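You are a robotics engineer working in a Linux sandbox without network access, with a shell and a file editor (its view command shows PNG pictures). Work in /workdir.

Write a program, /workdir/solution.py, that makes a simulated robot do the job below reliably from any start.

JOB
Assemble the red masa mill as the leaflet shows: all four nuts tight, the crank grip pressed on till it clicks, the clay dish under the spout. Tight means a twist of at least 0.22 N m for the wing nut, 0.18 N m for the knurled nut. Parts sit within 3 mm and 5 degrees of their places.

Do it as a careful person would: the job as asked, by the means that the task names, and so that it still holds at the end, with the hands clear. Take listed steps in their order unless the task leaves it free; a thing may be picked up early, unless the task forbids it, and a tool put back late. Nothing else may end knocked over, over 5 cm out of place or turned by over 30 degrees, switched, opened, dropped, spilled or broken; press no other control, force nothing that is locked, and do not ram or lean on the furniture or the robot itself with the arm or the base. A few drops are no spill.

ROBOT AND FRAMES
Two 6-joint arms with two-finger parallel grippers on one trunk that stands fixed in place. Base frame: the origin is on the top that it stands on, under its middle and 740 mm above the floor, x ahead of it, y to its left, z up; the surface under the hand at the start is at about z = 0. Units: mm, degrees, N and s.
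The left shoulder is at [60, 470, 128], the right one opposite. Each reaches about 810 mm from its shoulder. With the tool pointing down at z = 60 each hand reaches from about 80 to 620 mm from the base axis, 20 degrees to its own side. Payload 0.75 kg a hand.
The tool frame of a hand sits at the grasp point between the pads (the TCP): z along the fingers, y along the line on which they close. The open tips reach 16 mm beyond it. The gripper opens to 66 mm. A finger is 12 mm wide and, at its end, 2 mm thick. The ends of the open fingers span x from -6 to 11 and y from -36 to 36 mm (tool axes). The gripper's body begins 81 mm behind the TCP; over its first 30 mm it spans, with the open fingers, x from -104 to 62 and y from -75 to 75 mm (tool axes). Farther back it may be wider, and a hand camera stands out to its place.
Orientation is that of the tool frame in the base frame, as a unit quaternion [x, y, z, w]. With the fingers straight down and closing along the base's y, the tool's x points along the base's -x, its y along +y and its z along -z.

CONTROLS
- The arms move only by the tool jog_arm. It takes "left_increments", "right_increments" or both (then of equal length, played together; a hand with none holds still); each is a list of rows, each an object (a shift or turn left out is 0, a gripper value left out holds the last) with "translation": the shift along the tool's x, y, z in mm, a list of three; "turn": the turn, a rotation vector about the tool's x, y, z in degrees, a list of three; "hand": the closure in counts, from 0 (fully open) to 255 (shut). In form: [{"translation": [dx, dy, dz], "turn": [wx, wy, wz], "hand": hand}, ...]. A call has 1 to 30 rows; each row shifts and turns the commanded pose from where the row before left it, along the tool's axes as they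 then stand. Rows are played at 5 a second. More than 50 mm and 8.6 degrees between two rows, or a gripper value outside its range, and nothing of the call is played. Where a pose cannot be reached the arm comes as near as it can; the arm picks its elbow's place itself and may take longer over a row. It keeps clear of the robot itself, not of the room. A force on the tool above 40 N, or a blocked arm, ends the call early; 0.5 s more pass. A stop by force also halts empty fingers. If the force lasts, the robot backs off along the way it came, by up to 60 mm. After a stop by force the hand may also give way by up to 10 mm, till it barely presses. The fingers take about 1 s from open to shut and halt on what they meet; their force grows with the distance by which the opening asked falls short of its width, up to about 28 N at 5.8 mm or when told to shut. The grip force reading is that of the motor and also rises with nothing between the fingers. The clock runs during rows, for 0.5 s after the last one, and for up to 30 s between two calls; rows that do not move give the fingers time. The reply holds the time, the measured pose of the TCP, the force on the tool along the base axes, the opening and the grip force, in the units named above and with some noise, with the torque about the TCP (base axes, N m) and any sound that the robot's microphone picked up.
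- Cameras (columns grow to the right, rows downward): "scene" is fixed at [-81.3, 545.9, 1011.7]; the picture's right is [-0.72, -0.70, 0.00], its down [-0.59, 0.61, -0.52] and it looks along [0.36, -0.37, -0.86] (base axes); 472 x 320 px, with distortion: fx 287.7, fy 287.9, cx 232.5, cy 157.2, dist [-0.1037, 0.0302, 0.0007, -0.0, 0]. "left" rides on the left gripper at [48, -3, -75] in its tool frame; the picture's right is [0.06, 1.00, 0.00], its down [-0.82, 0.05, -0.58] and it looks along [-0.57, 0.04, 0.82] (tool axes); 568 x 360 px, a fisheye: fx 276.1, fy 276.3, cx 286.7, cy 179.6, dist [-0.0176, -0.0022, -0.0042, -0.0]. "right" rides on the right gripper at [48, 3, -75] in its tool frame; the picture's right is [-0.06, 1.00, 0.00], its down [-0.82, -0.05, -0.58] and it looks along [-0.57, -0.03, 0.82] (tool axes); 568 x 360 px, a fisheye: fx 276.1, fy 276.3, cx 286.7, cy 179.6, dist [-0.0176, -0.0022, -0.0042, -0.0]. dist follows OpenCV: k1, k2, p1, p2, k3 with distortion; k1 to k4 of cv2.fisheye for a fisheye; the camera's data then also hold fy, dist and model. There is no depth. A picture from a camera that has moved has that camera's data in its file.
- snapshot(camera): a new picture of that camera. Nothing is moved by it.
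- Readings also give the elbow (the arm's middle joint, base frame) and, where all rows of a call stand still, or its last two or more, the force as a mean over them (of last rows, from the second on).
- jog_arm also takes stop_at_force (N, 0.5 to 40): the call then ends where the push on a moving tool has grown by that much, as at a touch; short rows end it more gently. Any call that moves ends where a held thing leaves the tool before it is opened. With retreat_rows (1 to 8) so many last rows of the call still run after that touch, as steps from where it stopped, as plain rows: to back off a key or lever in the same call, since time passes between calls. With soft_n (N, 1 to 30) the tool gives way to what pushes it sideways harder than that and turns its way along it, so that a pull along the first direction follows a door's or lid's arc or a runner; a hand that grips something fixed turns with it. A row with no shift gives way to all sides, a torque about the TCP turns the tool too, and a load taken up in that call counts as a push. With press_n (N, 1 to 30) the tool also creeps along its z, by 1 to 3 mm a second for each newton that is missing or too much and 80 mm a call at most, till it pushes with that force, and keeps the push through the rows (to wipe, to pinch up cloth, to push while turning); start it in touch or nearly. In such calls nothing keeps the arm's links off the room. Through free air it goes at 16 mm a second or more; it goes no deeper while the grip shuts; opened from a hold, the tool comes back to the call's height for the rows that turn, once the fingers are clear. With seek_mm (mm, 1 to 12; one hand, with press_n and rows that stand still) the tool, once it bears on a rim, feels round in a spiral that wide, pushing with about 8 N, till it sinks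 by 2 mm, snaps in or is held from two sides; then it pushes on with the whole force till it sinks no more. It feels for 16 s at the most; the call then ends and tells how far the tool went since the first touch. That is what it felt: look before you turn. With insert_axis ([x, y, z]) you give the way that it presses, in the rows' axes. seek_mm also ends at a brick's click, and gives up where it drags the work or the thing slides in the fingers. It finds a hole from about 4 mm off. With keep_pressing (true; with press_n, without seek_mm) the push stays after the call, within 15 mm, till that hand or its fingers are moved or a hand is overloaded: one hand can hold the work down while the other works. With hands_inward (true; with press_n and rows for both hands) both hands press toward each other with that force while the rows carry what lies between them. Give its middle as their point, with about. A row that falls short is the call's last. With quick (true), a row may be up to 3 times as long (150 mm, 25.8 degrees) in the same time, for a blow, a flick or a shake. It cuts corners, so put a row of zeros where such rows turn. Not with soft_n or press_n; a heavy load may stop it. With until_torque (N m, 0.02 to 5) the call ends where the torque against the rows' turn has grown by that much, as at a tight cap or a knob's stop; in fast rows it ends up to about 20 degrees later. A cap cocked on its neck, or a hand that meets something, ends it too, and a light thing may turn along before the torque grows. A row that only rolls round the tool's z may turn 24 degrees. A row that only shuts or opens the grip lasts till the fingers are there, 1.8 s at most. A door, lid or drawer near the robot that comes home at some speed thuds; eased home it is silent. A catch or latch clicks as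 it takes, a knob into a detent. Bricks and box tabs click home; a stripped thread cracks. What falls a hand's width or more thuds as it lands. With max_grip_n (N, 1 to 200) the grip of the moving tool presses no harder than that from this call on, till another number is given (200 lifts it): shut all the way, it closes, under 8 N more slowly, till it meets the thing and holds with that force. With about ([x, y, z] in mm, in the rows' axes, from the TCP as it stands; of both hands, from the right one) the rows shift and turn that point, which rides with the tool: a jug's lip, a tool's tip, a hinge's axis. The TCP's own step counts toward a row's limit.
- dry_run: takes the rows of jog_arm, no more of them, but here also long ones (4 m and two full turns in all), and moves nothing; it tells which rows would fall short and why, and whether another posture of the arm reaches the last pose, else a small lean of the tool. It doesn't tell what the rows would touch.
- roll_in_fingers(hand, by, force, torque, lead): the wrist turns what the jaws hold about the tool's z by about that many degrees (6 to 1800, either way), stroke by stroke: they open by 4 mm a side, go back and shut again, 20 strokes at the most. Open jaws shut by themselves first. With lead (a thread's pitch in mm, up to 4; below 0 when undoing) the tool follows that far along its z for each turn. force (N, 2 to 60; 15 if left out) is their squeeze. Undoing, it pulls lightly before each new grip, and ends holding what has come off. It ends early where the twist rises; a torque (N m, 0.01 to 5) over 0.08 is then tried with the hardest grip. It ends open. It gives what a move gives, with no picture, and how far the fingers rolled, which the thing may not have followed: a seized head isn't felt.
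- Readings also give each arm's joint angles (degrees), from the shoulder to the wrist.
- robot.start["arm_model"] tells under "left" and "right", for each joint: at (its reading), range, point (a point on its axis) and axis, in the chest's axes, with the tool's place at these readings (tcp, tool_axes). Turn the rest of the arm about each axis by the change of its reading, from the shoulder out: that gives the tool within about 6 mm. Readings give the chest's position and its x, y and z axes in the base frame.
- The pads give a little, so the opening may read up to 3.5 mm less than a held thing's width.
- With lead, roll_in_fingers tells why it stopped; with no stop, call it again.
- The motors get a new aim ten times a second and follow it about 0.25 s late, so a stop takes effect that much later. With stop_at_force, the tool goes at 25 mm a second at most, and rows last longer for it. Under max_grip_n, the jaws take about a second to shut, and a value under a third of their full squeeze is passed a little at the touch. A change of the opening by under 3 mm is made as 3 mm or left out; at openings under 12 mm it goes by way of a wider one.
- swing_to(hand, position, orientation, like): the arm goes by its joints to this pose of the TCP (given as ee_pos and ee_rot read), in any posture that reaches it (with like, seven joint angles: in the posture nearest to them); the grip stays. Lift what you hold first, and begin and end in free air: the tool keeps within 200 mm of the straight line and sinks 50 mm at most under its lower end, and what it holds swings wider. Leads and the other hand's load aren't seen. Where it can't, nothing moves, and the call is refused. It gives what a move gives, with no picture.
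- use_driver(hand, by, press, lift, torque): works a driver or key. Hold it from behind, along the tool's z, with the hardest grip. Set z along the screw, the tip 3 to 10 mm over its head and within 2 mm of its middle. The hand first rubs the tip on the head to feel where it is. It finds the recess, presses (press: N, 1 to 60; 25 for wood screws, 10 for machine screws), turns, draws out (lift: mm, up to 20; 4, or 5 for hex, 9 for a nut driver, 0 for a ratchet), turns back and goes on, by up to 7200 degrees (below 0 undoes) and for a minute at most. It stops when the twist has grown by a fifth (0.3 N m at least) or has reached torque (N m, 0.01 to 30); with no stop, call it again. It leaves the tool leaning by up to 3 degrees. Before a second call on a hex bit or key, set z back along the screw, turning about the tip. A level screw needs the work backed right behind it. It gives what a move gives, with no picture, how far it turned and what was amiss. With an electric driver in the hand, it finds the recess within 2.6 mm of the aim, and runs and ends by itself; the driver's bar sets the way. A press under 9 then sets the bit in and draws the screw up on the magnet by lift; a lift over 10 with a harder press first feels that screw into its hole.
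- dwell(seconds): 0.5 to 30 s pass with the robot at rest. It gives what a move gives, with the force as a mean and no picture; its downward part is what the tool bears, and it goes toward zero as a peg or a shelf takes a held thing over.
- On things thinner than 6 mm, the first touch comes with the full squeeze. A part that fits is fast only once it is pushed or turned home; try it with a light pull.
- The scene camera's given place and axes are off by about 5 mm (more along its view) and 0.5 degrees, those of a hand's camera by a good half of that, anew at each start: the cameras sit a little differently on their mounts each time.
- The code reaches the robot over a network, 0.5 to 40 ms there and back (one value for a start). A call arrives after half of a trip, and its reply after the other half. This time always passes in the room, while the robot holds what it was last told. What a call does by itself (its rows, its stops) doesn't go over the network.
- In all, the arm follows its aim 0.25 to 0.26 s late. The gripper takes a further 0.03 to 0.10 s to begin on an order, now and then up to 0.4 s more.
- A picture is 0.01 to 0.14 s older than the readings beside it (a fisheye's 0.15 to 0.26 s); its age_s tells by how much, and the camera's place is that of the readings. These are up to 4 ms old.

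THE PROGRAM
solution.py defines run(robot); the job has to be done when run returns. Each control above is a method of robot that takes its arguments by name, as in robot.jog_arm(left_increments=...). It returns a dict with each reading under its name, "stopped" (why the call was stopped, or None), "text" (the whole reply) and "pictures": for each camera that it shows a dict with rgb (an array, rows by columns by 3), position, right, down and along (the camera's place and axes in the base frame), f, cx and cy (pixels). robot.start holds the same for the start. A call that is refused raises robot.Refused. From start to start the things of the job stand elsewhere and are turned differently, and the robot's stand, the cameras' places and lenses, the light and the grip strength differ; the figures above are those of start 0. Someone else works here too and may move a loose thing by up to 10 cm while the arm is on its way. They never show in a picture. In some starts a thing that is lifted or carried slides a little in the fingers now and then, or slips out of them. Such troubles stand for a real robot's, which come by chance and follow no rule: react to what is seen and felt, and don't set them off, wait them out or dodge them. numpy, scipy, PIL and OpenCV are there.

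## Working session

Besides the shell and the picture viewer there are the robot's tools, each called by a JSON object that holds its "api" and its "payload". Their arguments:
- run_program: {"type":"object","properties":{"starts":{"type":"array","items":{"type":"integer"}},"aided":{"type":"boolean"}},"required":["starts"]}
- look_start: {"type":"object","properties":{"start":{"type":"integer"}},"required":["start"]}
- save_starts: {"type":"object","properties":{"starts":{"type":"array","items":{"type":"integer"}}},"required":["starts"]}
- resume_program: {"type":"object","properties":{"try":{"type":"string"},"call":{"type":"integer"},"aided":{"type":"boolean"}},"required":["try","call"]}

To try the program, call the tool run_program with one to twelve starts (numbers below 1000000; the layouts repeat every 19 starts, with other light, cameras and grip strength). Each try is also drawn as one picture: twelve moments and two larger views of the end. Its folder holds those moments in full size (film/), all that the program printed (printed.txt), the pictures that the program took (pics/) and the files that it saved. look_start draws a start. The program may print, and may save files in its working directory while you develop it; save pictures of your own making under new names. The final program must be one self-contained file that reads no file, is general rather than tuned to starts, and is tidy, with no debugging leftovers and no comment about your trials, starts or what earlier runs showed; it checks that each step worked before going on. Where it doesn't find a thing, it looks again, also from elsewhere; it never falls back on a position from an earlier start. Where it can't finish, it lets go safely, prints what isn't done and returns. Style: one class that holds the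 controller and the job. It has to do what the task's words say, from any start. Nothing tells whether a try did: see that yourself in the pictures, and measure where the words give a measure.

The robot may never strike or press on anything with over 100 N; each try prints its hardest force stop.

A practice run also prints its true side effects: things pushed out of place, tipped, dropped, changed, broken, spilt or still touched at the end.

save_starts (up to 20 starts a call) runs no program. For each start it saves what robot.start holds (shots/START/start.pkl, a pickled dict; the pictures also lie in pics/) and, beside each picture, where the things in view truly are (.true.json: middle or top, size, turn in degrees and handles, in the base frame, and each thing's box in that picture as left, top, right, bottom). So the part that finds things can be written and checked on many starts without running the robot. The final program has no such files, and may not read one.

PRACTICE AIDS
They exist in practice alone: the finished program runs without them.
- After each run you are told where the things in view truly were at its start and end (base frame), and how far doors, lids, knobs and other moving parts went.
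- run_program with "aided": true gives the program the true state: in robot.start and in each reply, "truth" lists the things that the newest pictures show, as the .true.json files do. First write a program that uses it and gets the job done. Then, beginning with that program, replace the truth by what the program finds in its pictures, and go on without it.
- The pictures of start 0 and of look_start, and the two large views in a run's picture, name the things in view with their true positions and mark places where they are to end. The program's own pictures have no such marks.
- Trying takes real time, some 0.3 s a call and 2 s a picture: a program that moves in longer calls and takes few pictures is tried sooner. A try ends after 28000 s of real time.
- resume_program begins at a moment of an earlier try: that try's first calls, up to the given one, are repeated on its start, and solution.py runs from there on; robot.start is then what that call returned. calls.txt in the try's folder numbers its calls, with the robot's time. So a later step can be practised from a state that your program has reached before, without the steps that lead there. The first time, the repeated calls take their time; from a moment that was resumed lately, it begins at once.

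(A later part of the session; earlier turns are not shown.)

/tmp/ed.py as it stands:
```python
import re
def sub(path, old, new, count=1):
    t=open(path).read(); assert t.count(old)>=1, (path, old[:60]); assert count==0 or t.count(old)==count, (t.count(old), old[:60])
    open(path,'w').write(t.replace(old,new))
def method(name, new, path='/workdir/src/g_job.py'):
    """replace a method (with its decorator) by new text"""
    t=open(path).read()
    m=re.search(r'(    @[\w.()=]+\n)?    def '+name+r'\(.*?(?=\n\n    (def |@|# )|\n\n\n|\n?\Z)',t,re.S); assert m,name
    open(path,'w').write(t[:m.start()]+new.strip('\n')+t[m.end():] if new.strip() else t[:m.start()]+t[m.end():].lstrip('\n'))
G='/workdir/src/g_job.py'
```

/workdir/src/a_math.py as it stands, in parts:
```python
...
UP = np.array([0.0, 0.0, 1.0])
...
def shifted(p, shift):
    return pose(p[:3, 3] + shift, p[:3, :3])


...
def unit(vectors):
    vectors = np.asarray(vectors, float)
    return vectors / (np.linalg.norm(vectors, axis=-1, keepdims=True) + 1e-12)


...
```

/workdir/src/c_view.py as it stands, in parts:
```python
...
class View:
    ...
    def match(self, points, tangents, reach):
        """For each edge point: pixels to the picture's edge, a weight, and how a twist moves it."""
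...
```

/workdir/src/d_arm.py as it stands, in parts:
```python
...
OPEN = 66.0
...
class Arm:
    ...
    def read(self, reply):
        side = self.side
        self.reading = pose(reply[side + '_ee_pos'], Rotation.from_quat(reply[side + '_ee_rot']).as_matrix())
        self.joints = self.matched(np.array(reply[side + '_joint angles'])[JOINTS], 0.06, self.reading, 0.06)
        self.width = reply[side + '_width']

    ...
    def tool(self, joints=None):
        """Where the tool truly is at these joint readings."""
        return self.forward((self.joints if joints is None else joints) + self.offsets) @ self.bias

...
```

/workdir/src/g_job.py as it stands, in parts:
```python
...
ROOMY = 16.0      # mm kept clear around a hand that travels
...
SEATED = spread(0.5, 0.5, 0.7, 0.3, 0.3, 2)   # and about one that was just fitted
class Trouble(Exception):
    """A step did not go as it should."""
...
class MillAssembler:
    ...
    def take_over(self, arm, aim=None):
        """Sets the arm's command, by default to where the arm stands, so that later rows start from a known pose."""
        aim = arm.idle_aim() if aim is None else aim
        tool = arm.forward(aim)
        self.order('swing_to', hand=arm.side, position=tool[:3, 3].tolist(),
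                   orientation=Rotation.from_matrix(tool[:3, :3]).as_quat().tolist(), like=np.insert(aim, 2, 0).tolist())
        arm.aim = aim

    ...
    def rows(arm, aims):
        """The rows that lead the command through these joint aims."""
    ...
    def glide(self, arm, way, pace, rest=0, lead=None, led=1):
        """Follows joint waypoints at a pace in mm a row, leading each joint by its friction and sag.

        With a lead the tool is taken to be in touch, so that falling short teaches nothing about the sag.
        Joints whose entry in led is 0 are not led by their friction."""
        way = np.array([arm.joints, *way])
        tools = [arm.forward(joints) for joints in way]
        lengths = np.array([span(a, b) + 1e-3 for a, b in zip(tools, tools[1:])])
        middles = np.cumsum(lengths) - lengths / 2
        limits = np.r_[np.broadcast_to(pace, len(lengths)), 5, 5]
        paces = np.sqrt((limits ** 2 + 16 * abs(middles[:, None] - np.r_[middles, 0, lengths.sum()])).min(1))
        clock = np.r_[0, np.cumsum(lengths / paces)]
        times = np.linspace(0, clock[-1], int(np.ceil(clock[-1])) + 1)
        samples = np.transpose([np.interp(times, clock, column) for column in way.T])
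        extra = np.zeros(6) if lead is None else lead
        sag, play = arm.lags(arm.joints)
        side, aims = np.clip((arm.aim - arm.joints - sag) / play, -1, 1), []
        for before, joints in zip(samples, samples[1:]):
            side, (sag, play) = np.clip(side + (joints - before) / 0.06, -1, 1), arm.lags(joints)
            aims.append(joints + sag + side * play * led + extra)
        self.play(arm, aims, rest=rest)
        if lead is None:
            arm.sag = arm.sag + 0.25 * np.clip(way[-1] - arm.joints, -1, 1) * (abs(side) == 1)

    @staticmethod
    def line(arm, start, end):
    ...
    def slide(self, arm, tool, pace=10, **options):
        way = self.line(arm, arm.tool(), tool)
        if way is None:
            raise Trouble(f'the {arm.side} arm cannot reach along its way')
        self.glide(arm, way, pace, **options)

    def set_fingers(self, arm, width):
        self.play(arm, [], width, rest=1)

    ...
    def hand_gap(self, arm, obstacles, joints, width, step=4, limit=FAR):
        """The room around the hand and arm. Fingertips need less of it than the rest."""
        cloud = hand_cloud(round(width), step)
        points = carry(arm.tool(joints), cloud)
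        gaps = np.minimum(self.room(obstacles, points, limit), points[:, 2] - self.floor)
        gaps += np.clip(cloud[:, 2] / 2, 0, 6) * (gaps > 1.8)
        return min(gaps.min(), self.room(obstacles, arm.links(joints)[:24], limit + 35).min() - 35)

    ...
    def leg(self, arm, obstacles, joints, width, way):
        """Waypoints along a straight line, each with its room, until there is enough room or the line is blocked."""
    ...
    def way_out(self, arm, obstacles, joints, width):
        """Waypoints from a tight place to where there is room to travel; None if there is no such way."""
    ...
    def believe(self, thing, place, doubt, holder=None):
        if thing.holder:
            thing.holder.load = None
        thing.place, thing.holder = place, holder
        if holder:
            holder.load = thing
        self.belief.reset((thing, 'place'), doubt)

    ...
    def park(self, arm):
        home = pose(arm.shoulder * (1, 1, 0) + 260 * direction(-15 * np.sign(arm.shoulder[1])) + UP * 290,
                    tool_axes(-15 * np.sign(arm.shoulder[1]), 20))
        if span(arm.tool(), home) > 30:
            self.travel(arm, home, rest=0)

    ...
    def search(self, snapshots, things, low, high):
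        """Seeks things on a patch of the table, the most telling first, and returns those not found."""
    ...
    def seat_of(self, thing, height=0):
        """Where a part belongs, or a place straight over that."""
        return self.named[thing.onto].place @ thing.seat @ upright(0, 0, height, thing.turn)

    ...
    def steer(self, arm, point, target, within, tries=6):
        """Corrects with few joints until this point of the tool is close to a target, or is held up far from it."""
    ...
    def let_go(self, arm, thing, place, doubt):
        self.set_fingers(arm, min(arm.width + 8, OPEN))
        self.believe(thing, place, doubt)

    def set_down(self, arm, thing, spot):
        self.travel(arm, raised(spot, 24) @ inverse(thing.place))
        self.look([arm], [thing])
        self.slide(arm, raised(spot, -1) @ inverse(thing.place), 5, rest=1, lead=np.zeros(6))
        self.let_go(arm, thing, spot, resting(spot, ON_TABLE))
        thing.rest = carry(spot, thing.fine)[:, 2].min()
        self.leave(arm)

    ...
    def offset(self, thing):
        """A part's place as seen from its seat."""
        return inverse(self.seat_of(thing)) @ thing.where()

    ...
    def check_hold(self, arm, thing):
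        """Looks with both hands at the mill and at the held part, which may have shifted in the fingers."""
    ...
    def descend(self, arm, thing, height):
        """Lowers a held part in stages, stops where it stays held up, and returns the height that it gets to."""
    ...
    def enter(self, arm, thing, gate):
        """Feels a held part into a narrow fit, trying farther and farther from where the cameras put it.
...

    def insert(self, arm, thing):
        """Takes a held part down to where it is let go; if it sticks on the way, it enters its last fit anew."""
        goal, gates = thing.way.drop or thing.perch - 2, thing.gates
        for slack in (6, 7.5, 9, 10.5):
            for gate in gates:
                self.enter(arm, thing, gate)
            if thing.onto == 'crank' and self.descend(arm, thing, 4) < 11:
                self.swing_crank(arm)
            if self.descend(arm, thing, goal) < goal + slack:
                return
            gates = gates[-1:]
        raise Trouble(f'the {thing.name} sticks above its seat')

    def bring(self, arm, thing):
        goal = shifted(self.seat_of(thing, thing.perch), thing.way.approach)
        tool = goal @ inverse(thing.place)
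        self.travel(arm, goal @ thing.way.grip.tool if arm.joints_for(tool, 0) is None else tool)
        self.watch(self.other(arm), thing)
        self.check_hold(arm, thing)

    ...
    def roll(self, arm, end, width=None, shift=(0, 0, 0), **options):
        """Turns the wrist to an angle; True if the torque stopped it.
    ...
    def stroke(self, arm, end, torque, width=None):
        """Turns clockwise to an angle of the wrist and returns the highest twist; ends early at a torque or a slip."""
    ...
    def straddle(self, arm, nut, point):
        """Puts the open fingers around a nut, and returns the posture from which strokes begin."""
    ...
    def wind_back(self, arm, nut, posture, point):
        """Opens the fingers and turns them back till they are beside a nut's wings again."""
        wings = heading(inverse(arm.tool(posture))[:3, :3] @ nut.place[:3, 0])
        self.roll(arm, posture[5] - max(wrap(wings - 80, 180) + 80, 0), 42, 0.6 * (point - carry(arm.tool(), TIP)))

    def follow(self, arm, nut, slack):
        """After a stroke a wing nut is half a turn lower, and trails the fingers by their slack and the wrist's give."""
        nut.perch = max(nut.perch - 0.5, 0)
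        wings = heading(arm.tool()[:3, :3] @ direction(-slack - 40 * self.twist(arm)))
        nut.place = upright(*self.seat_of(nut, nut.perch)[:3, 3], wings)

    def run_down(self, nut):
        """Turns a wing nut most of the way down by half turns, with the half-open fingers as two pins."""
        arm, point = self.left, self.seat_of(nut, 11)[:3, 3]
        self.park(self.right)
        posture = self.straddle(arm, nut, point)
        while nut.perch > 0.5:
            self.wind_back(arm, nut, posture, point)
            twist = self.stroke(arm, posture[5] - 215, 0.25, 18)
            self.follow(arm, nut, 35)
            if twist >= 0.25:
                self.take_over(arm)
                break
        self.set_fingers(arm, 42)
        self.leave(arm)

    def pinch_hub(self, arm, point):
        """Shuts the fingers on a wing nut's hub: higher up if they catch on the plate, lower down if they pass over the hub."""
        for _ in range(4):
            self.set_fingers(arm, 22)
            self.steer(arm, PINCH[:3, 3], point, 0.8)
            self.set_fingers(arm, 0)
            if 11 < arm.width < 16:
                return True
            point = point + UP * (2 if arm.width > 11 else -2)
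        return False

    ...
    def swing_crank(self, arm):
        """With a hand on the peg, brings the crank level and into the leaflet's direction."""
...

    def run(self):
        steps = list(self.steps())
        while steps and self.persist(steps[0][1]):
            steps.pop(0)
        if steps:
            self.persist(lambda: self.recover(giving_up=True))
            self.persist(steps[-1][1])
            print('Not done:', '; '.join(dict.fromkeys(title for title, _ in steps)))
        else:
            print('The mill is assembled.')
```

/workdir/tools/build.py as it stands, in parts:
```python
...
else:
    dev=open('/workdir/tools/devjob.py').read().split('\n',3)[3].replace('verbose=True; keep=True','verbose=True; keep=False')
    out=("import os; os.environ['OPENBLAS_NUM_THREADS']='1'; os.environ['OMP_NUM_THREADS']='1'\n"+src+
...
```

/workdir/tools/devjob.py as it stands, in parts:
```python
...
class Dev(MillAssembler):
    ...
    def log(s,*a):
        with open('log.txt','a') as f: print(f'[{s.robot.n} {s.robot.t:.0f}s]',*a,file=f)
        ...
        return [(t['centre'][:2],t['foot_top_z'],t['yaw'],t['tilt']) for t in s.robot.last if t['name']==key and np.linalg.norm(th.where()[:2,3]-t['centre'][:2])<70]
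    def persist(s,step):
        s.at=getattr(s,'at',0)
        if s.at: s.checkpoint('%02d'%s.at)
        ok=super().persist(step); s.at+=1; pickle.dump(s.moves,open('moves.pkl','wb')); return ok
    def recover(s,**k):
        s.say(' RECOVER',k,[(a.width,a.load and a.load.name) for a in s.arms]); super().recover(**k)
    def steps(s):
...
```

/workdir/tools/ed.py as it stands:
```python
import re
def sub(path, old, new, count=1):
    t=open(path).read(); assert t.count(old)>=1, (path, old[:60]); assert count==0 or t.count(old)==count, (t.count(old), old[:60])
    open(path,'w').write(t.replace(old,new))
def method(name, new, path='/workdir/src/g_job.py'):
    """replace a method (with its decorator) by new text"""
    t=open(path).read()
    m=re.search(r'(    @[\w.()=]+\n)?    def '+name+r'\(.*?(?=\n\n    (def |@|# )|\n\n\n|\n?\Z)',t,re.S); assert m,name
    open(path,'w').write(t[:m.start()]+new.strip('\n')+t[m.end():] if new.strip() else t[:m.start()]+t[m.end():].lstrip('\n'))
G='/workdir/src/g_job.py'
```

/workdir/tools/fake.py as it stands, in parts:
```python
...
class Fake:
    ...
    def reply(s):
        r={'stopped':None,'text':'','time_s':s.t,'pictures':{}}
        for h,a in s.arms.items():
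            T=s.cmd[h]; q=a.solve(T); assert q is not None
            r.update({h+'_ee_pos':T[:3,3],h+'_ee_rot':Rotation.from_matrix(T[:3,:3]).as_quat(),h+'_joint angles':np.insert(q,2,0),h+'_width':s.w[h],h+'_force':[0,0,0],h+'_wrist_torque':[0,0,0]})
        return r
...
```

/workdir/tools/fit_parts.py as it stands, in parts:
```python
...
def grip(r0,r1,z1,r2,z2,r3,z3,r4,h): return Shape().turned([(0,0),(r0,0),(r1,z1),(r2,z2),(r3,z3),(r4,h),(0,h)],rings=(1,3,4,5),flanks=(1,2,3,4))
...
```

```bash
cd /workdir; cat > /tmp/q.py <<'EOF'
import re,glob,numpy as np
for f in sorted(glob.glob('/workdir/runs/064*/log.txt'))+sorted(glob.glob('/workdir/runs/062*/log.txt')):
    ck=0; rows={}; flag=''; t0=0
    for l in open(f):
        t=int(re.match(r'\[\d+ (\d+)s',l).group(1))
        m=re.search(r'# ck (\d+)',l)
        if m: ck=int(m.group(1))
        if 'left the tool' in l and 'jog_arm' in l: flag+='L'
        if 'torque grew' in l and 'jog_arm' in l: flag+='T'
        m=re.search(r'stroke 18 T ([-\d.]+) by (-?\d+) q6 (-?\d+) w ([\d.]+) \[(.*)\]',l)
        if m:
            F=np.array(m.group(5).split(),float); T=float(m.group(1))
            rows.setdefault(ck,[]).append('%s%s%s%s%s'%(flag or '.', '(T%.0f)'%(100*T) if T>0.1 else '','(F%.0f)'%np.linalg.norm(F) if np.linalg.norm(F)>10 else '','(w%.0f)'%float(m.group(4)) if abs(float(m.group(4))-18.4)>1.5 else '','(by%s)'%m.group(2) if int(m.group(2))<200 and ck in rows and rows[ck] else '')); flag=''
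        if 'stroke 0' in l: flag=''
    for k,v in rows.items(): print(f[14:26],k,' '.join(v))
EOF
python /tmp/q.py
```

```text
064_start101 11 . . . . . . . . . .(T11) .
064_start101 12 . . . L L . T(T23)(F14) .(T12)(by47) L L TL(T13)
064_start101 13 . . . . L L L L L L L
064_start102 11 . . . . . . . . . . .
064_start102 12 . . . . L L L .(w17) .(w16) . .
064_start102 13 . . . . .(w16) L L .(w17) . . .
064_start104 11 . . . . . . . . . . .
064_start104 12 . .(w17) . L(T20)(F24)(w17) .(by47) T(T27)(F13)(by111)
064_start104 13 . L L L L . L L T(T30)(F20)(by194)
064_start105 11 . . . . L . . . . . .
064_start105 12 . . L L L(T18)(F23)(w16) T(T19)(F19)(by44) T(T31)(F29)(w21)(by4)
064_start106 11 . . . . . . . . . . .
064_start106 12 . . . . . . . . . . .
064_start106 13 . . . . . . . . .(w17) . .
064_start112 11 L .(w17) . . . . . . . . .
064_start112 12 . . . . L . L L L L TL(T22)(by153)
064_start112 13 . . L . L L . L L . L
064_start95/ 11 . . . .(w16) . . . . . . .
064_start95/ 12 . L L L L L L L L L(T11) L
064_start95/ 13 . L L L(w17) L L L L L L(w17) .
064_start97/ 11 . . . . . . . . . . .
064_start97/ 12 . . . L .(w17) L . . L . L(w17)
064_start97/ 13 . . . L L . L L L(w17) L .
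064_start98/ 11 . . . . . . . . . . .
064_start98/ 12 .(w16) . . . . L L L . . .(w17)
064_start98/ 13 .(w17) . .(w17) .(w17) . . L . . . .
064_start99/ 11 . . . . . . . . . . .
064_start99/ 12 . . . . . . . . . . .
064_start99/ 13 . . . . . .(w16) . . . . .
062_start35/ 7 . L . . . . . . .(w17) . .(w20)
062_start35/ 8 . . L . L L L L L L L
062_start35/ 9 . L L L . L T . . . .
062_start37/ 7 . . . . . . . . . . .
062_start37/ 8 . . . . . . . . . . .
062_start37/ 9 . . L L L .(w16) L . L . L
062_start39/ 7 . . . L . . . . T(T29)(F16)(by118)
062_start39/ 8 . . . L L L L L L L L
062_start39/ 9 . . L LT(T26)(F20)(by182)
062_start46/ 7 . . . . . .(w17) . . . . .
062_start46/ 8 . L L L . L L L(T14)(F20) T(T27)(F17)(w20)(by28)
062_start46/ 9 . L L . LT(T26)(F19)(by190)
```

```bash
cd /workdir; for f in runs/0{59,60,61,62,64}*/out.txt; do python - "$f" <<'EOF'
import sys,re
L=open(sys.argv[1]).read().split('\n')
for i,l in enumerate(L):
    if re.search(r'\] gasket \[',l) and 'stage' not in l:
        o=[re.sub(r'.*-> ','',l).strip()]
        for m in L[i+1:i+8]:
            if 'ck' in m or '] gasket [' in m: break
            if 'down' in m or 'inspect' in m or 'Trouble' in m or 'SLIP' in m: o.append(re.sub(r'\s+',' ',re.sub(r'^\[.*?\]','',m)).replace('inspect','I')[:95])
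        print(sys.argv[1][5:17],'|'.join(o))
EOF
done | sed 's/\.0\b//g'
```

```text
059_start1/o 0@-105 drop 8|Trouble: dropped
059_start1/o 0@-30 drop 8|Trouble: the left fingers closed to 0 mm, not to 9 mm
059_start1/o 0@-30 drop 8|Trouble: the left fingers closed to 0 mm, not to 9 mm
059_start1/o 0@-30 drop 8
059_start3/o 0@-104 drop 8|Trouble: dropped
059_start3/o 0@-29 drop 8
059_start6/o 0@-105 drop 8|Trouble: dropped
059_start8/o 0@-106 drop 8|Trouble: dropped
060_start19/ -20@61 drop 8| down 8 [-1.1 -0. 8.2 0.1 0. 0.1] [-0.2, -0.7, 1.7]| I [0. 0. 0. 0. 0. 0.] [([394, 90], [90, 94], 149, 0)]
060_start22/ -20@61 drop 8| down 8 [-1.1 0.5 7.5 -0.1 0.5 0.1] [0.5, -1.3, 2.1]| I [0. 0. 0. 0. 0. 0.] [([395, 91], [90, 94], 139, 0)]
060_start25/ -20@45 drop 8| down 8 [ 0.2 -0.3 9.1 0.2 -0. -0.2] [0.7, -1.4, 1.9]| I [0. 0. 0. 0. 0. 0.] [([394, 90], [90, 94], 133, 0)]
060_start26/ -20@60 drop 8|Trouble: the left arm stopped: stopped in row 4 (left hand): the held thing left the tool; the 
060_start28/ -20@59 drop 8| down 8 [ 0.7 -0.1 8.3 -0.1 0.2 -0.2] [-0.2, 0.3, 1.3]| I [0. 0. 0. 0. 0. 0.] [([394, 90], [90, 94], 158, 0)]
060_start29/ -20@60 drop 8| down 8 [ 0.6 -0.8 9.9 0.2 -0.1 0. ] [0.3, -1.2, 1.6]| I [0. 0. 0. 0. 0. 0.] [([394, 90], [90, 94], 166, 0)]
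060_start30/ -20@59 drop 8| down 8 [ 0.8 -1. 9.2 0.4 -0.1 -0.2] [0.7, -0.5, 1.3]| I [0. 0. 0. 0. 0. 0.] [([394, 90], [90, 94], 161, 0)]
061_start31/ -20@60 drop 8| down 8 [-1. -1.7 5.5 0.1 0. 0.2] [-1.7, 2.5, -0.2]| I [-0.9 -2. 2.2 -0.5 0.8 0. ] [([393, 92], [90, 97], 175, 1)]
061_start32/ -20@60 drop 8|Trouble: the left arm stopped: stopped in row 7 (left hand): the held thing left the tool; the 
061_start32/ -20@60 drop 4| down 4 [ 0.1 0.9 4.8 -0.1 0. 0. ] [0.4, -0.7, 6.7]|Trouble: the gasket has not come to rest on its seat
061_start32/ 30@-60 drop 8|Trouble: the left fingers closed to 13.6 mm, not to 9 mm
061_start32/ 30@-60 drop 4| SLIP [ 9.9 0. 17.4 0. 0. 0. ]| down 4 [-1.7 -0.3 4.2 -0.3 0.1 -0.4] [0.2, -1.1, 1.6]| I [-0.5 0.2 1.2 0.3 -0.2 0. ] [([394, 90], [90, 94], 161, 0)]
061_start33/ -20@60 drop 8| down 8 [ 2.3 0. 7. 0.2 -0.1 -0.7] [0.2, -1.3, 0.9]| I [1.9 0.3 1.7 1.2 0.2 0. ] [([394, 89], [90, 94], 161, 0)]
061_start34/ -20@44 drop 8| down 8 [-0.3 -0.8 9.5 0.2 0.2 -0. ] [0.1, -1, 1.3]| I [1.7 0.7 0.7 0.7 0.1 0. ] [([395, 89], [90, 94], 137, 0)]
061_start35/ -20@61 drop 8| down 8 [ 1. -0.5 9.1 -0.2 -0.1 -0.5] [0.2, -0.6, 1.3]| I [0.1 0.6 0.9 0.7 0.7 0. ] [([395, 91], [90, 94], 138, 0)]
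061_start36/ -20@60 drop 8| down 8 [ 0.2 0.2 8.9 0.2 -0.3 -0. ] [0.7, -0.2, 1.3]| I [ 0.5 -0.1 0.3 0.4 -0.1 0. ] [([395, 90], [90, 94], 162, 0)]
061_start37/ -20@60 drop 8| down 8 [ 0.3 0.4 8. -0.1 0.1 -0.3] [0.8, -0.8, 1.8]| I [1.2 0.5 0.4 1.1 0.3 0. ] [([395, 89], [90, 94], 179, 0)]
061_start39/ -20@60 drop 8| down 8 [-0.6 0.1 9.5 0.3 -0. 0.1] [-0.1, -1.2, 0.2]| I [1. 1.5 0.7 0.5 0.1 0. ] [([395, 89], [90, 94], 161, 0)]
061_start43/ -20@60 drop 8| down 8 [-0.2 -0.1 9.3 0.1 0.1 0. ] [0.9, -0.9, 1.1]| I [-0.2 1.3 -0.2 0.4 -0.1 -0. ] [([396, 90], [90, 94], 141, 0)]
061_start46/ -20@59 drop 8| down 8 [ 1.6 0.4 7.6 -0.1 0.2 -0.1] [0.2, -0.1, 0.9]| I [ 1.4 -0.1 0.7 0.6 0.3 0. ] [([394, 89], [90, 94], 147, 0)]
062_start34/ -20@59 drop 8| down 8 [-0.2 -0.1 8.1 -0.1 0. -0.5] [0.6, -0.2, 1.2]|Trouble: the gasket has not come to rest on its seat
062_start34/ 30@-61 drop 8|Trouble: the left fingers closed to 13.3 mm, not to 9 mm
062_start34/ 30@-61 drop 8|Trouble: the left fingers closed to 13.7 mm, not to 9 mm
062_start34/ -20@-106 drop 8|Trouble: the left fingers closed to 14.4 mm, not to 9 mm
062_start34/ 30@-61 drop 8|Trouble: the left fingers closed to 13.8 mm, not to 9 mm
062_start34/ -20@59 drop 4| SLIP [-6. 0. 20.1 -0. 7. 0. ]|Trouble: the gasket does not show in the hand
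062_start35/ -20@61 drop 8| down 8 [-0.4 0.2 7.4 -0.2 0.3 -0.1] [0, -0.2, 1.3]| I [2.3 0.7 2.4 0.6 0.2 0. ] [([394, 90], [90, 94], 139, 0)]
062_start37/ -20@60 drop 8| down 8 [ 1.1 1.5 8.9 0.2 0.1 -0.3] [0.3, -1, 0.7]| I [0.8 0.7 0.5 1.1 0.5 0. ] [([395, 90], [90, 94], 179, 0)]
062_start39/ -20@60 drop 8| down 8 [-1. -0. 7.6 -0. 0.2 0.2] [1.4, -1.2, 1.8]| I [0.2 1.6 1.1 0.5 0.2 0. ] [([396, 90], [90, 94], 162, 0)]
062_start46/ -20@59 drop 8| down 8 [-0.6 1. 8.6 0.1 0.1 -0.1] [0, -1.1, 1.3]| I [1.3 0.2 1.3 0.3 0.3 0. ] [([394, 91], [90, 94], 147, 0)]
064_start101 -20@60 drop 8| down 8 [ 0.1 -0.3 8.6 -0.1 -0.1 -0.2] [1.7, -1.9, 2]| I [ 1. -0.1 0.3 0.2 -0.1 0. ] []
064_start102 -20@59 drop 8| down 8 [ 0.3 0.4 9.1 0.2 -0.2 -0.1] [-0.4, -1, 1.9]| I [ 0.9 0.3 0.2 0.1 -0.1 -0. ] []
064_start104 -20@60 drop 8| down 8 [ 1.3 0.2 8.6 0.1 0.1 -0.1] [0.2, -1.5, 0.2]| I [ 3. -0.7 2.5 1. 0.1 0. ] []
064_start105 -20@60 drop 8| down 8 [ 0.4 -0.7 9.7 0. -0.1 -0.3] [0.6, -0.5, 1.3]| I [ 2.6 -3. 2.1 -0.5 -0.2 0. ] []
064_start106 -20@59 drop 8| down 8 [-0. 0.3 5.5 -0.2 0.2 -0.3] [1.2, -1.6, 1.4]| I [1. 1.2 1.5 0.7 0.4 0. ] []
064_start112 -20@60 drop 8| down 8 [-0. 1.1 8.2 -0. -0.1 -0.1] [0.3, -0.6, 1.8]| I [1.9 1.2 0.8 1.1 0.2 0. ] []
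064_start95/ -20@61 drop 8| down 8 [ 1.1 0.3 8.9 0.1 -0.1 -0.2] [0.3, -1.3, 1]| I [ 2.2 -0.2 1. 0.4 0.2 0. ] []
064_start97/ -20@46 drop 8| down 8 [-0.2 -0.2 9.1 0.1 0. 0. ] [0.3, -1, 1]| I [ 1.2 0.8 0.9 0.6 -0.1 0. ] []
064_start98/ -20@61 drop 8| down 8 [-0.8 -0.5 7.8 -0.1 0.3 0.2] [0.2, -0.4, 2.1]| I [ 0.3 -0.2 0.3 0.2 0.1 0. ] []
064_start99/ -20@60 drop 8| down 8 [ 0.7 0. 9.9 0.2 -0.1 -0.4] [-0.3, -0.1, 1.3]| I [1.5 1.3 0.8 0.7 0. 0. ] []
```

```bash
cd /workdir; grep -h VERDICT runs/061_start31/out.txt | cut -c1-400; grep -A14 "ck 07" runs/061_start31/out.txt | cut -c1-160 | head -8; grep -E "gasket" runs/064_start105/log.txt | cut -c1-150; grep -E "^\[2(6[5-9]|7[0-9]|8[0-2]) .*mill" runs/064_start105/log.txt | cut -c1-150;  grep -E "gasket" runs/064_start104/log.txt | cut -c1-150; sed -n '/ck 20/,/ck 22/p' runs/064_start104/out.txt | cut -c1-140; sed -n '/ck 20/,/ck 21/p' runs/064_start99/out.txt | cut -c1-140
```

```text
VERDICT [('mill crank', [395.0, 34.0, 217.0], 199.0, 2, -90.0), ('crank grip', [395.0, -23.0, 229.0], 207.0, 2, -163.0)]
[268 480s] ck 07 call 268 cpu 133 real 559
[268 480s] upper plate [432. 366.] l 1.2 -45@118 -> -45@-0 drop 0.0 
[294 532s]  gate 45 moves 10  [-0.9  0.8 39.9 -0.4  0.1 -0. ]
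[304 542s]  gate 22 moves 8  [-0.1 -0.5 16.2 -0.5 -0.2 -0.1]
[306 544s]  down -2  [ 0.1 -0.8  1.7 -0.2 -0.3 -0.2] [-1.4, 0.6, -0.4]
[310 546s]  ratings [61 61 54 13 20]
[310 546s]  inspect [0. 0. 0. 0. 0. 0.] [([389.0, 79.0], [93.0, 126.0], 150.0, 1)]
[310 546s] ck 08 call 310 cpu 142 real 625
[45 85s] fit 18 l gasket OK sup 0.89 n 275 sur 0.2 d [-0.3 -0.3 -0.8 -0.   0.  -0. ] dist 323
[45 85s] fit 5 r gasket OK sup 0.69 n 253 sur 1.6 d [-1.   0.1  1.9  0.5 -0.   0.1] dist 678
[45 85s] fit 45 r gasket OK sup 0.51 n 205 sur 0.6 d [ 0.3 -0.  -0.1  0.3  0.  -0. ] dist 740
[252 420s] # gasket [268. 501.] l 4.9 -20@165 -> -20@60 drop 8.0 
[256 442s] fit 256 l gasket OK sup 0.89 n 361 sur 0.9 d [ 1.9 -0.1 -1.4 -0.1 -0.  -0. ] dist 155
[263 451s] fit 263 l gasket OK sup 0.88 n 347 sur 1.4 d [ 2.1 -0.5 -0.2 -0.  -0.4 -0. ] dist 120
[267 460s] fit 266 l gasket OK sup 0.33 n 336 sur 2.8 d [ 1.4 -0.6  0.1  0.1  0.3  0. ] dist 120
[267 460s] fit 267 r gasket OK sup 0.42 n 355 sur 2.2 d [-0.4  0.6 -2.  -0.3  0.   0. ] dist 231
[282 477s] fit 281 l gasket OK sup 0.94 n 365 sur 2.2 d [ 2.5 -3.1  3.8 -0.7 -0.8 -0. ] dist 137
[282 477s] fit 282 r gasket OK sup 0.70 n 283 sur 1.8 d [ 0.5 -0.8  0.3 -0.4  0.3  0. ] dist 270
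[267 460s] fit 266 l mill OK sup 0.62 n 353 sur 0.7 d [-0.2 -0.4  0.3 -0.2  0.1  0.1] dist 355
[267 460s] fit 267 r mill OK sup 0.51 n 561 sur 0.5 d [-0.5 -0.2 -0.1  0.   0.1  0. ] dist 332
[282 477s] fit 281 l mill OK sup 0.44 n 372 sur 1.5 d [-0.  -0.5  0.2  0.1  0.1  0.2] dist 224
[282 477s] fit 282 r mill OK sup 0.45 n 443 sur 0.7 d [-0.3 -0.   0.4  0.1  0.1 -0.1] dist 331
[43 80s] fit 18 l gasket OK sup 0.86 n 275 sur 0.3 d [ 0.3 -0.6 -1.5 -0.   0.  -0. ] dist 323
[43 80s] fit 5 r gasket OK sup 0.66 n 185 sur 0.9 d [ 0.2  0.1  1.3 -0.  -0.1 -0. ] dist 692
[43 80s] fit 43 r gasket OK sup 0.55 n 253 sur 0.9 d [-0.3  0.1  0.7  0.3 -0.1  0. ] dist 738
[249 459s] # gasket [250. 498.] l 4.9 -20@150 -> -20@60 drop 8.0 
[253 481s] fit 253 l gasket OK sup 0.88 n 347 sur 1.5 d [ 2.4 -1.2 -2.9 -0.2  0.2 -0. ] dist 158
[260 489s] fit 260 l gasket OK sup 0.87 n 296 sur 3.4 d [-4.6  2.4 -0.5  0.2 -0.3 -0. ] dist 121
[264 498s] fit 263 l gasket OK sup 0.73 n 286 sur 4.0 d [-1.2  0.7 -0.3  1.   1.6  0. ] dist 121
[264 498s] fit 264 r gasket OK sup 0.72 n 292 sur 3.2 d [ 0.3  0.8 -2.9  0.9  0.8 -0. ] dist 231
[279 515s] fit 278 l gasket OK sup 0.87 n 298 sur 2.8 d [ 2.6 -1.   4.9  0.2 -0.5  0. ] dist 132
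[279 515s] fit 279 r gasket OK sup 0.63 n 270 sur 1.2 d [ 0.1 -0.5 -0.2  0.4  0.1  0. ] dist 268
[951 1682s] ck 20 call 951 cpu 279 real 2268
[951 1682s] hopper [442. 584.] l 0.4 34@105 -> 33@-30 drop 0.0 
[972 1719s]  gate 20 moves 6  [ 0.5  0.9 14.6  0.3  0.  -0.3]
[974 1722s]  down -2  [ 0.4  0.9  0.4  0.6 -0.  -0.3] [-0.8, -0.2, 3.6]
[978 1724s]  ratings [54 55 24 16]
[978 1724s]  inspect [0. 0. 0. 0. 0. 0.] []
[978 1724s] ck 21 call 978 cpu 285 real 2301
[978 1724s] bridge [ 594. -220.] r 11.3 45@69 -> 45@90 drop 0.0 
[982 1734s]  FIND bridge
[987 1742s]  found [ 529.1 -282.2   -0.9] yaw 67.9 tilt 0.1
[987 1742s] bridge [ 529. -282.] r 7.0 0@68 -> 0@90 drop 0.0 stage [240. -20.] tilt 0>0
[1000 1766s] bridge [240. -20.] l 2.3 10@-90 -> 10@-90 drop 0.0 
[1026 1805s]  gate 18 moves 10  [ 0.8 -0.4 10.3 -0.  -0.2 -0.1]
[1027 1806s]  down -2  [ 1.   0.   0.7 -0.4  0.1 -0.1] [5.3, -2.7, 2.8]
[1031 1808s]  ratings [60 58 36 35]
[1031 1808s]  inspect [0. 0. 0. 0. 0. 0.] []
[1031 1808s] ck 22 call 1031 cpu 295 real 2358
[694 1331s] ck 20 call 694 cpu 260 real 1807
[694 1331s] hopper [453. 583.] l 0.5 33@90 -> 34@-30 drop 0.0 
[698 1342s]  FIND hopper
[701 1346s]  found [363.7 618.9  -1.2] yaw -0.0 tilt 0.1
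[701 1346s] hopper [364. 619.] l 0.4 33@135 -> 34@-30 drop 0.0 
[718 1386s]  gate 20 moves 2  [ 0.6 -0.5 11.5 -0.4 -0.1 -0.1]
[719 1387s]  down -2  [-0.2  0.4  0.1  0.2 -0.1  0.2] [-1.3, -0.1, 4.1]
[723 1389s]  ratings [45 49 41 19]
[723 1389s]  inspect [0. 0. 0. 0. 0. 0.] []
[723 1389s] ck 21 call 723 cpu 275 real 1882
```

```bash
cd /workdir; for d in runs/064*; do echo "== $d"; python - $d <<'EOF'
import sys,re
ck=0; o={}
for l in open(sys.argv[1]+'/log.txt'):
    m=re.search(r'# ck (\d+)',l)
    if m: ck=int(m.group(1))
    m=re.search(r'stroke 0 T ([-\d.]+) by (-?\d+) q6 (-?\d+) w ([\d.]+)',l)
    if m: o.setdefault(ck,[]).append('%.0f/%s/%.0f'%(100*float(m.group(1)),m.group(2),float(m.group(4))))
for k,v in o.items(): print('  ',k,' '.join(v[-7:]),'(%d)'%len(v))
EOF
done 2>&1 | paste -sd' ' | sed 's/== /\n/g; s/   */ | /g'
```

```text
runs/064_start101 | 14 4/213/13 52/96/15 (2) | 15 30/212/13 25/204/13 32/203/13 30/204/13 19/201/12 52/185/13 (6) | 16 7/214/13 51/98/14 (2) | 17 54/36/14 (1) | 18 38/58/14 54/41/14 (2) | 19 55/22/14 (1) | 26 7/214/26 9/214/26 5/213/26 15/213/26 20/213/26 47/25/26 35/21/26 (12) 
runs/064_start102 | 14 4/208/12 14/201/12 54/61/13 (3) | 15 21/183/12 54/103/15 (2) | 16 12/212/13 21/159/13 56/80/15 (3) | 17 56/41/14 (1) | 18 52/30/14 (1) | 19 56/19/14 (1) | 26 6/213/26 7/213/26 8/213/26 16/213/26 22/213/26 41/23/26 46/20/26 (12) 
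runs/064_start104 | 14 0/87/0 13/154/14 14/167/14 39/134/13 53/40/13 (5) | 15 17/165/14 20/170/15 14/179/14 15/164/14 10/202/14 16/179/13 70/87/14 (9) | 16 19/88/14 16/187/13 17/204/13 19/203/13 21/160/14 54/35/14 (6) | 17 10/34/3 69/39/10 72/36/14 (3) | 18 58/22/15 (1) | 19 63/20/14 (1) | 26 11/214/26 8/214/26 7/214/26 14/213/26 24/213/26 34/23/26 43/21/26 (12) 
runs/064_start105 
runs/064_start106 | 14 7/213/13 15/202/13 52/115/14 (3) | 15 15/209/14 44/201/14 50/63/15 (3) | 16 10/213/13 66/65/14 (2) | 17 68/36/15 (1) | 18 54/29/14 (1) | 19 60/27/14 (1) | 26 5/214/26 6/213/26 10/214/26 16/214/26 19/213/26 36/18/26 34/17/26 (12) 
runs/064_start112 | 14 7/214/12 7/202/13 57/141/13 (3) | 15 11/52/13 17/181/13 70/171/14 (3) | 16 18/213/13 19/203/13 51/51/14 (3) | 17 52/34/13 (1) | 18 54/21/14 (1) | 19 66/56/15 61/19/14 (2) | 26 5/213/26 7/214/26 7/213/26 10/213/26 20/213/26 33/80/26 35/16/26 (12) 
runs/064_start95 | 14 5/188/12 8/202/12 52/125/14 (3) | 15 14/213/14 8/202/14 11/203/14 30/202/14 56/60/15 (5) | 16 9/71/13 16/199/14 52/54/14 (3) | 17 54/37/12 (1) | 18 59/23/15 (1) | 19 57/37/15 (1) | 26 10/214/26 5/214/26 3/214/26 11/214/26 14/213/26 39/98/26 30/18/26 (12) 
runs/064_start97 | 14 10/68/14 12/181/13 56/64/14 (3) | 15 34/174/13 60/83/14 (2) | 16 22/210/13 45/202/13 52/35/13 (3) | 17 55/32/14 (1) | 18 51/20/14 (1) | 19 59/32/14 (1) | 26 5/213/26 8/214/26 12/213/26 16/213/26 18/212/26 51/11/26 60/10/26 (12) 
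runs/064_start98 | 14 9/208/13 13/177/13 52/62/14 (3) | 15 23/192/13 67/154/13 (2) | 16 11/213/13 52/143/14 (2) | 17 60/34/13 (1) | 18 56/16/15 (1) | 19 55/31/13 (1) | 26 7/213/26 3/213/26 6/213/26 12/213/26 13/213/26 45/103/26 46/8/27 (12) 
runs/064_start99 | 14 8/77/13 7/182/14 8/173/13 59/43/14 (4) | 15 22/189/13 51/155/14 (2) | 16 19/213/13 51/90/14 (2) | 17 62/35/14 (1) | 18 54/17/14 (1) | 19 60/41/14 (1) | 26 6/214/26 4/214/26 6/213/26 15/213/26 21/213/26 36/65/26 43/28/26 (13)
```

```bash
cd /workdir; cp -r src old/src_064; cat > /tmp/p.py <<'EOF'
exec(open('tools/ed.py').read())
sub(G,'''            arm.sag = arm.sag + 0.25 * np.clip(way[-1] - arm.joints, -1, 1) * (abs(side) == 1)
''','''            arm.sag = arm.sag + 0.25 * np.clip(way[-1] - arm.joints, -1, 1) * (abs(side) == 1)
            arm.sag[1] = min(arm.sag[1], 0.8)   # a shoulder that seems to need more is held up by something
''')
sub(G,'''        self.set_fingers(arm, min(arm.width + 8, OPEN))
        self.believe(thing, place, doubt)
''','''        self.set_fingers(arm, min(arm.width + 8, OPEN))
        self.believe(thing, place, doubt)
        arm.sag[1] = min(arm.sag[1], 0.2)
''')
method('leave','''
    def widened(self, arm, obstacles, way):
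        """A way out that turns upward before it would pass close by something, if there is more room that way."""
        gaps = [self.gaps(arm, obstacles, joints, arm.width).min() for joints in way]
        for i, gap in enumerate(gaps):
            if gap > 8 and (least := min(gaps[i:])) < min(8, gap - 2):
                steps = self.leg(arm, obstacles, way[i], arm.width, UP)
                if steps and steps[-1][1] >= ROOMY and min(step[1] for step in steps) > least + 1.5:
                    return way[:i + 1] + [step[0] for step in steps]
        return way

    def leave(self, arm):
        """Takes a hand out of a tight place; where no way out is clear, it first backs off a little."""
        obstacles = self.obstacles(arm)
        for _ in range(5):
            out = self.way_out(arm, obstacles, arm.joints, arm.width)
            if out is not None:
                return self.glide(arm, self.widened(arm, obstacles, out), 12) if out else None
            self.slide(arm, shifted(arm.tool(), 9 * unit(UP - arm.tool()[:3, 2] * (arm.load is None))), 6)
        raise Trouble(f'the {arm.side} hand finds no way out')
''')
method('insert','''
    def insert(self, arm, thing):
        """Takes a held part down to where it is let go; if it sticks on the way, it enters its last fit anew."""
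        goal, gates = thing.way.drop or thing.perch - 2, thing.gates
        if not gates:
            self.descend(arm, thing, goal + 35)
            self.check_hold(arm, thing)
        for slack in (6, 7.5, 9, 10.5):
            for gate in gates:
                self.enter(arm, thing, gate)
            if thing.onto == 'crank' and self.descend(arm, thing, 4) < 11:
                self.swing_crank(arm)
            if self.descend(arm, thing, goal) < goal + slack:
                if not gates:   # no narrow fit has centred it
                    self.steer(arm, thing.place[:3, 3], self.seat_of(thing, goal)[:3, 3], 0.5, 10)
                return
            gates = gates[-1:]
        raise Trouble(f'the {thing.name} sticks above its seat')
''')
method('run_down','''
    def run_down(self, nut):
        """Turns a wing nut most of the way down by half turns, with the half-open fingers as two pins.

        Fingers that start to jam on the wings are eased back, taken out and set around the nut afresh."""
        arm, point, posture = self.left, self.seat_of(nut, 11)[:3, 3], None
        self.park(self.right)
        while nut.perch > 0.5:
            if posture is None:
                posture = self.straddle(arm, nut, point)
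            depth = np.interp(nut.perch, (3.5, 5.5), (2, 0))
            self.wind_back(arm, nut, posture, point + depth * arm.tool(posture)[:3, 2])
            twist = self.stroke(arm, posture[5] - 215, 0.2, 18)
            self.follow(arm, nut, 35)
            if twist > 0.16 or np.linalg.norm(self.reply[arm.side + '_force']) > 17:
                self.take_over(arm)
                self.roll(arm, min(arm.joints[5] + 25, posture[5]), 18)
                self.take_over(arm)
                self.set_fingers(arm, 42)
                self.leave(arm)
                posture = None
        if posture is not None:
            self.set_fingers(arm, 42)
            self.leave(arm)
''')
method('recover','''
    def wriggle(self, arm, angle):
        """Rolls a hand that touches a wing nut, if there is room, to free a finger that has caught on a wing."""
        others = self.obstacles(arm, [thing for thing in self.things if thing.name == 'wing nut'])
        way = [arm.joints + (0, 0, 0, 0, 0, share * angle) for share in (0.5, 1)]
        if (self.hand_gap(arm, self.obstacles(arm), arm.joints, arm.width) < 2 and abs(way[-1][5]) < 172
                and min(self.hand_gap(arm, others, joints, arm.width) for joints in way) > 2.5):
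            self.glide(arm, way, 15, rest=1, lead=np.zeros(6))
            self.take_over(arm)

    def recover(self, attempt, giving_up=False):
        """After trouble: learns whether a part is still held, and gets both hands out into the open."""
        for arm in self.arms:
            self.take_over(arm)
            thing = arm.load
            if thing and (arm.width < 0.5 or abs(arm.width - thing.way.grip.width) > 6):
                thing.seated = thing.way.final and np.linalg.norm(self.offset(thing)[:2, 3]) < 10
                self.believe(thing, self.seat_of(thing, thing.perch) if thing.seated else None, SEATED)
            if not arm.load:
                if attempt > 1:
                    self.wriggle(arm, 25 if attempt % 4 > 1 else -25)
                self.set_fingers(arm, min(arm.width + 10, OPEN))
            self.leave(arm)
            if arm.load and (giving_up or attempt % 2 == 0 and thing.name != 'spindle' and thing.way.start[2, 3] < 45):
                self.set_down(arm, thing, thing.way.start)
''')
method('persist','''
    def persist(self, title, step, attempts=12):
        """Tries a step several times; True once it has worked."""
        for attempt in range(attempts):
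            try:
                if attempt:
                    self.recover(attempt)
                step()
                return True
            except Exception as trouble:
                print(f'Trouble with {title}: {trouble}')
        return False
''')
method('run','''
    def run(self):
        steps = list(self.steps())
        while steps and self.persist(*steps[0]):
            steps.pop(0)
        if steps:
            self.persist('letting go', lambda: self.recover(1, giving_up=True), 4)
            self.persist(*steps[-1], 4)
            print('Not done:', '; '.join(dict.fromkeys(title for title, _ in steps)))
        else:
            print('The mill is assembled.')
''')
sub('tools/devjob.py','def persist(s,step):','def persist(s,*step):')
sub('tools/devjob.py','ok=super().persist(step)','ok=super().persist(*step)')
sub('tools/devjob.py','def recover(s,**k):','def recover(s,*a,**k):')
sub('tools/devjob.py','super().recover(**k)','super().recover(*a,**k)')
EOF
python /tmp/p.py; tail -50 src/g_job.py | tail -22; cat src/a_math.py | sed -n 14,130p
```

```text
                # All three go most of the way down first, so that the plate stays level; then twice round.
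                for nut in nuts:
                    yield 'running the wing nuts down', functools.partial(self.run_down, nut)
                for give, nut in itertools.product((360, 55), nuts):
                    yield 'tightening the wing nuts', functools.partial(self.tighten_wing_nut, nut, give)
            elif thing.name == 'knurled nut':
                yield 'tightening the knurled nut', functools.partial(self.tighten_knurled_nut, thing)
            elif thing.name == 'crank grip':
                yield 'pressing the crank grip on', functools.partial(self.press_grip, thing)
        yield 'putting the dish under the spout', functools.partial(self.place_dish, self.things[-1])
        yield 'taking the hands away', lambda: [self.park(arm) for arm in self.arms]

    def run(self):
        steps = list(self.steps())
        while steps and self.persist(*steps[0]):
            steps.pop(0)
        if steps:
            self.persist('letting go', lambda: self.recover(1, giving_up=True), 4)
            self.persist(*steps[-1], 4)
            print('Not done:', '; '.join(dict.fromkeys(title for title, _ in steps)))
        else:
            print('The mill is assembled.')
# ----------------------------------------------------------------------------------------------

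UP = np.array([0.0, 0.0, 1.0])
DEG = np.pi / 180


def rotation(vector):
    return cv2.Rodrigues(np.asarray(vector, float))[0]


def rotation_vector(matrix):
    return Rotation.from_matrix(matrix[:3, :3]).as_rotvec()


def pose(position=(0, 0, 0), axes=None):
    out = np.eye(4)
    out[:3, 3] = position
    if axes is not None:
        out[:3, :3] = axes
    return out


def upright(x, y, z=0.0, yaw=0.0):
    return pose((x, y, z), rotation(UP * yaw * DEG))


def inverse(p):
    return pose(-p[:3, :3].T @ p[:3, 3], p[:3, :3].T)


def carry(p, points):
    return np.asarray(points, float) @ p[:3, :3].T + p[:3, 3]


def shifted(p, shift):
    return pose(p[:3, 3] + shift, p[:3, :3])


def raised(p, height):
    return shifted(p, UP * height)


def spun(p, angle):
    """The pose turned about its own z axis."""
    return p @ upright(0, 0, 0, angle)


def from_twist(twist):
    return pose(twist[:3], rotation(twist[3:]))


def to_twist(p):
    return np.r_[p[:3, 3], rotation_vector(p)]


def adjoint(p):
    """Takes a twist from the frame p to its parent."""
    out = np.zeros((6, 6))
    out[:3, :3] = out[3:, 3:] = p[:3, :3]
    out[:3, 3:] = np.cross(p[:3, 3], p[:3, :3].T).T
    return out


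def spread(*sigmas):
    """Covariance of a twist from three spreads in mm and three in degrees."""
    return np.diag(np.r_[sigmas[:3], np.multiply(sigmas[3:], DEG)] ** 2)


def seen_from(p, covariance):
    """A covariance along the base's axes, along those of a pose."""
    turn = adjoint(pose(axes=p[:3, :3].T))
    return turn @ covariance @ turn.T


def unit(vectors):
    vectors = np.asarray(vectors, float)
    return vectors / (np.linalg.norm(vectors, axis=-1, keepdims=True) + 1e-12)


def wrap(angle, period=360.0):
    return (angle + period / 2) % period - period / 2


def yaw_of(p):
    return np.degrees(np.arctan2(p[1, 0] - p[0, 1], p[0, 0] + p[1, 1]))


def tilt_of(p):
    return np.degrees(np.arccos(np.clip(p[2, 2], -1, 1)))


def on_its_side(p):
    return abs(p[2, 2]) < 0.7


def heading(vector):
    return np.degrees(np.arctan2(vector[1], vector[0]))


def direction(angle):
    return np.array([np.cos(angle * DEG), np.sin(angle * DEG), 0.0])


def tool_axes(azimuth, lean):
    """Axes of a tool that leans from straight down so that its tips point towards the azimuth."""
    return rotation(UP * azimuth * DEG) @ rotation((0, -lean * DEG, 0)) @ np.diag([-1.0, 1.0, -1.0])


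def between(a, b, share):
    turn = rotation_vector(inverse(a) @ b)
    return pose(a[:3, 3] + share * (b[:3, 3] - a[:3, 3]), a[:3, :3] @ rotation(share * turn))
```

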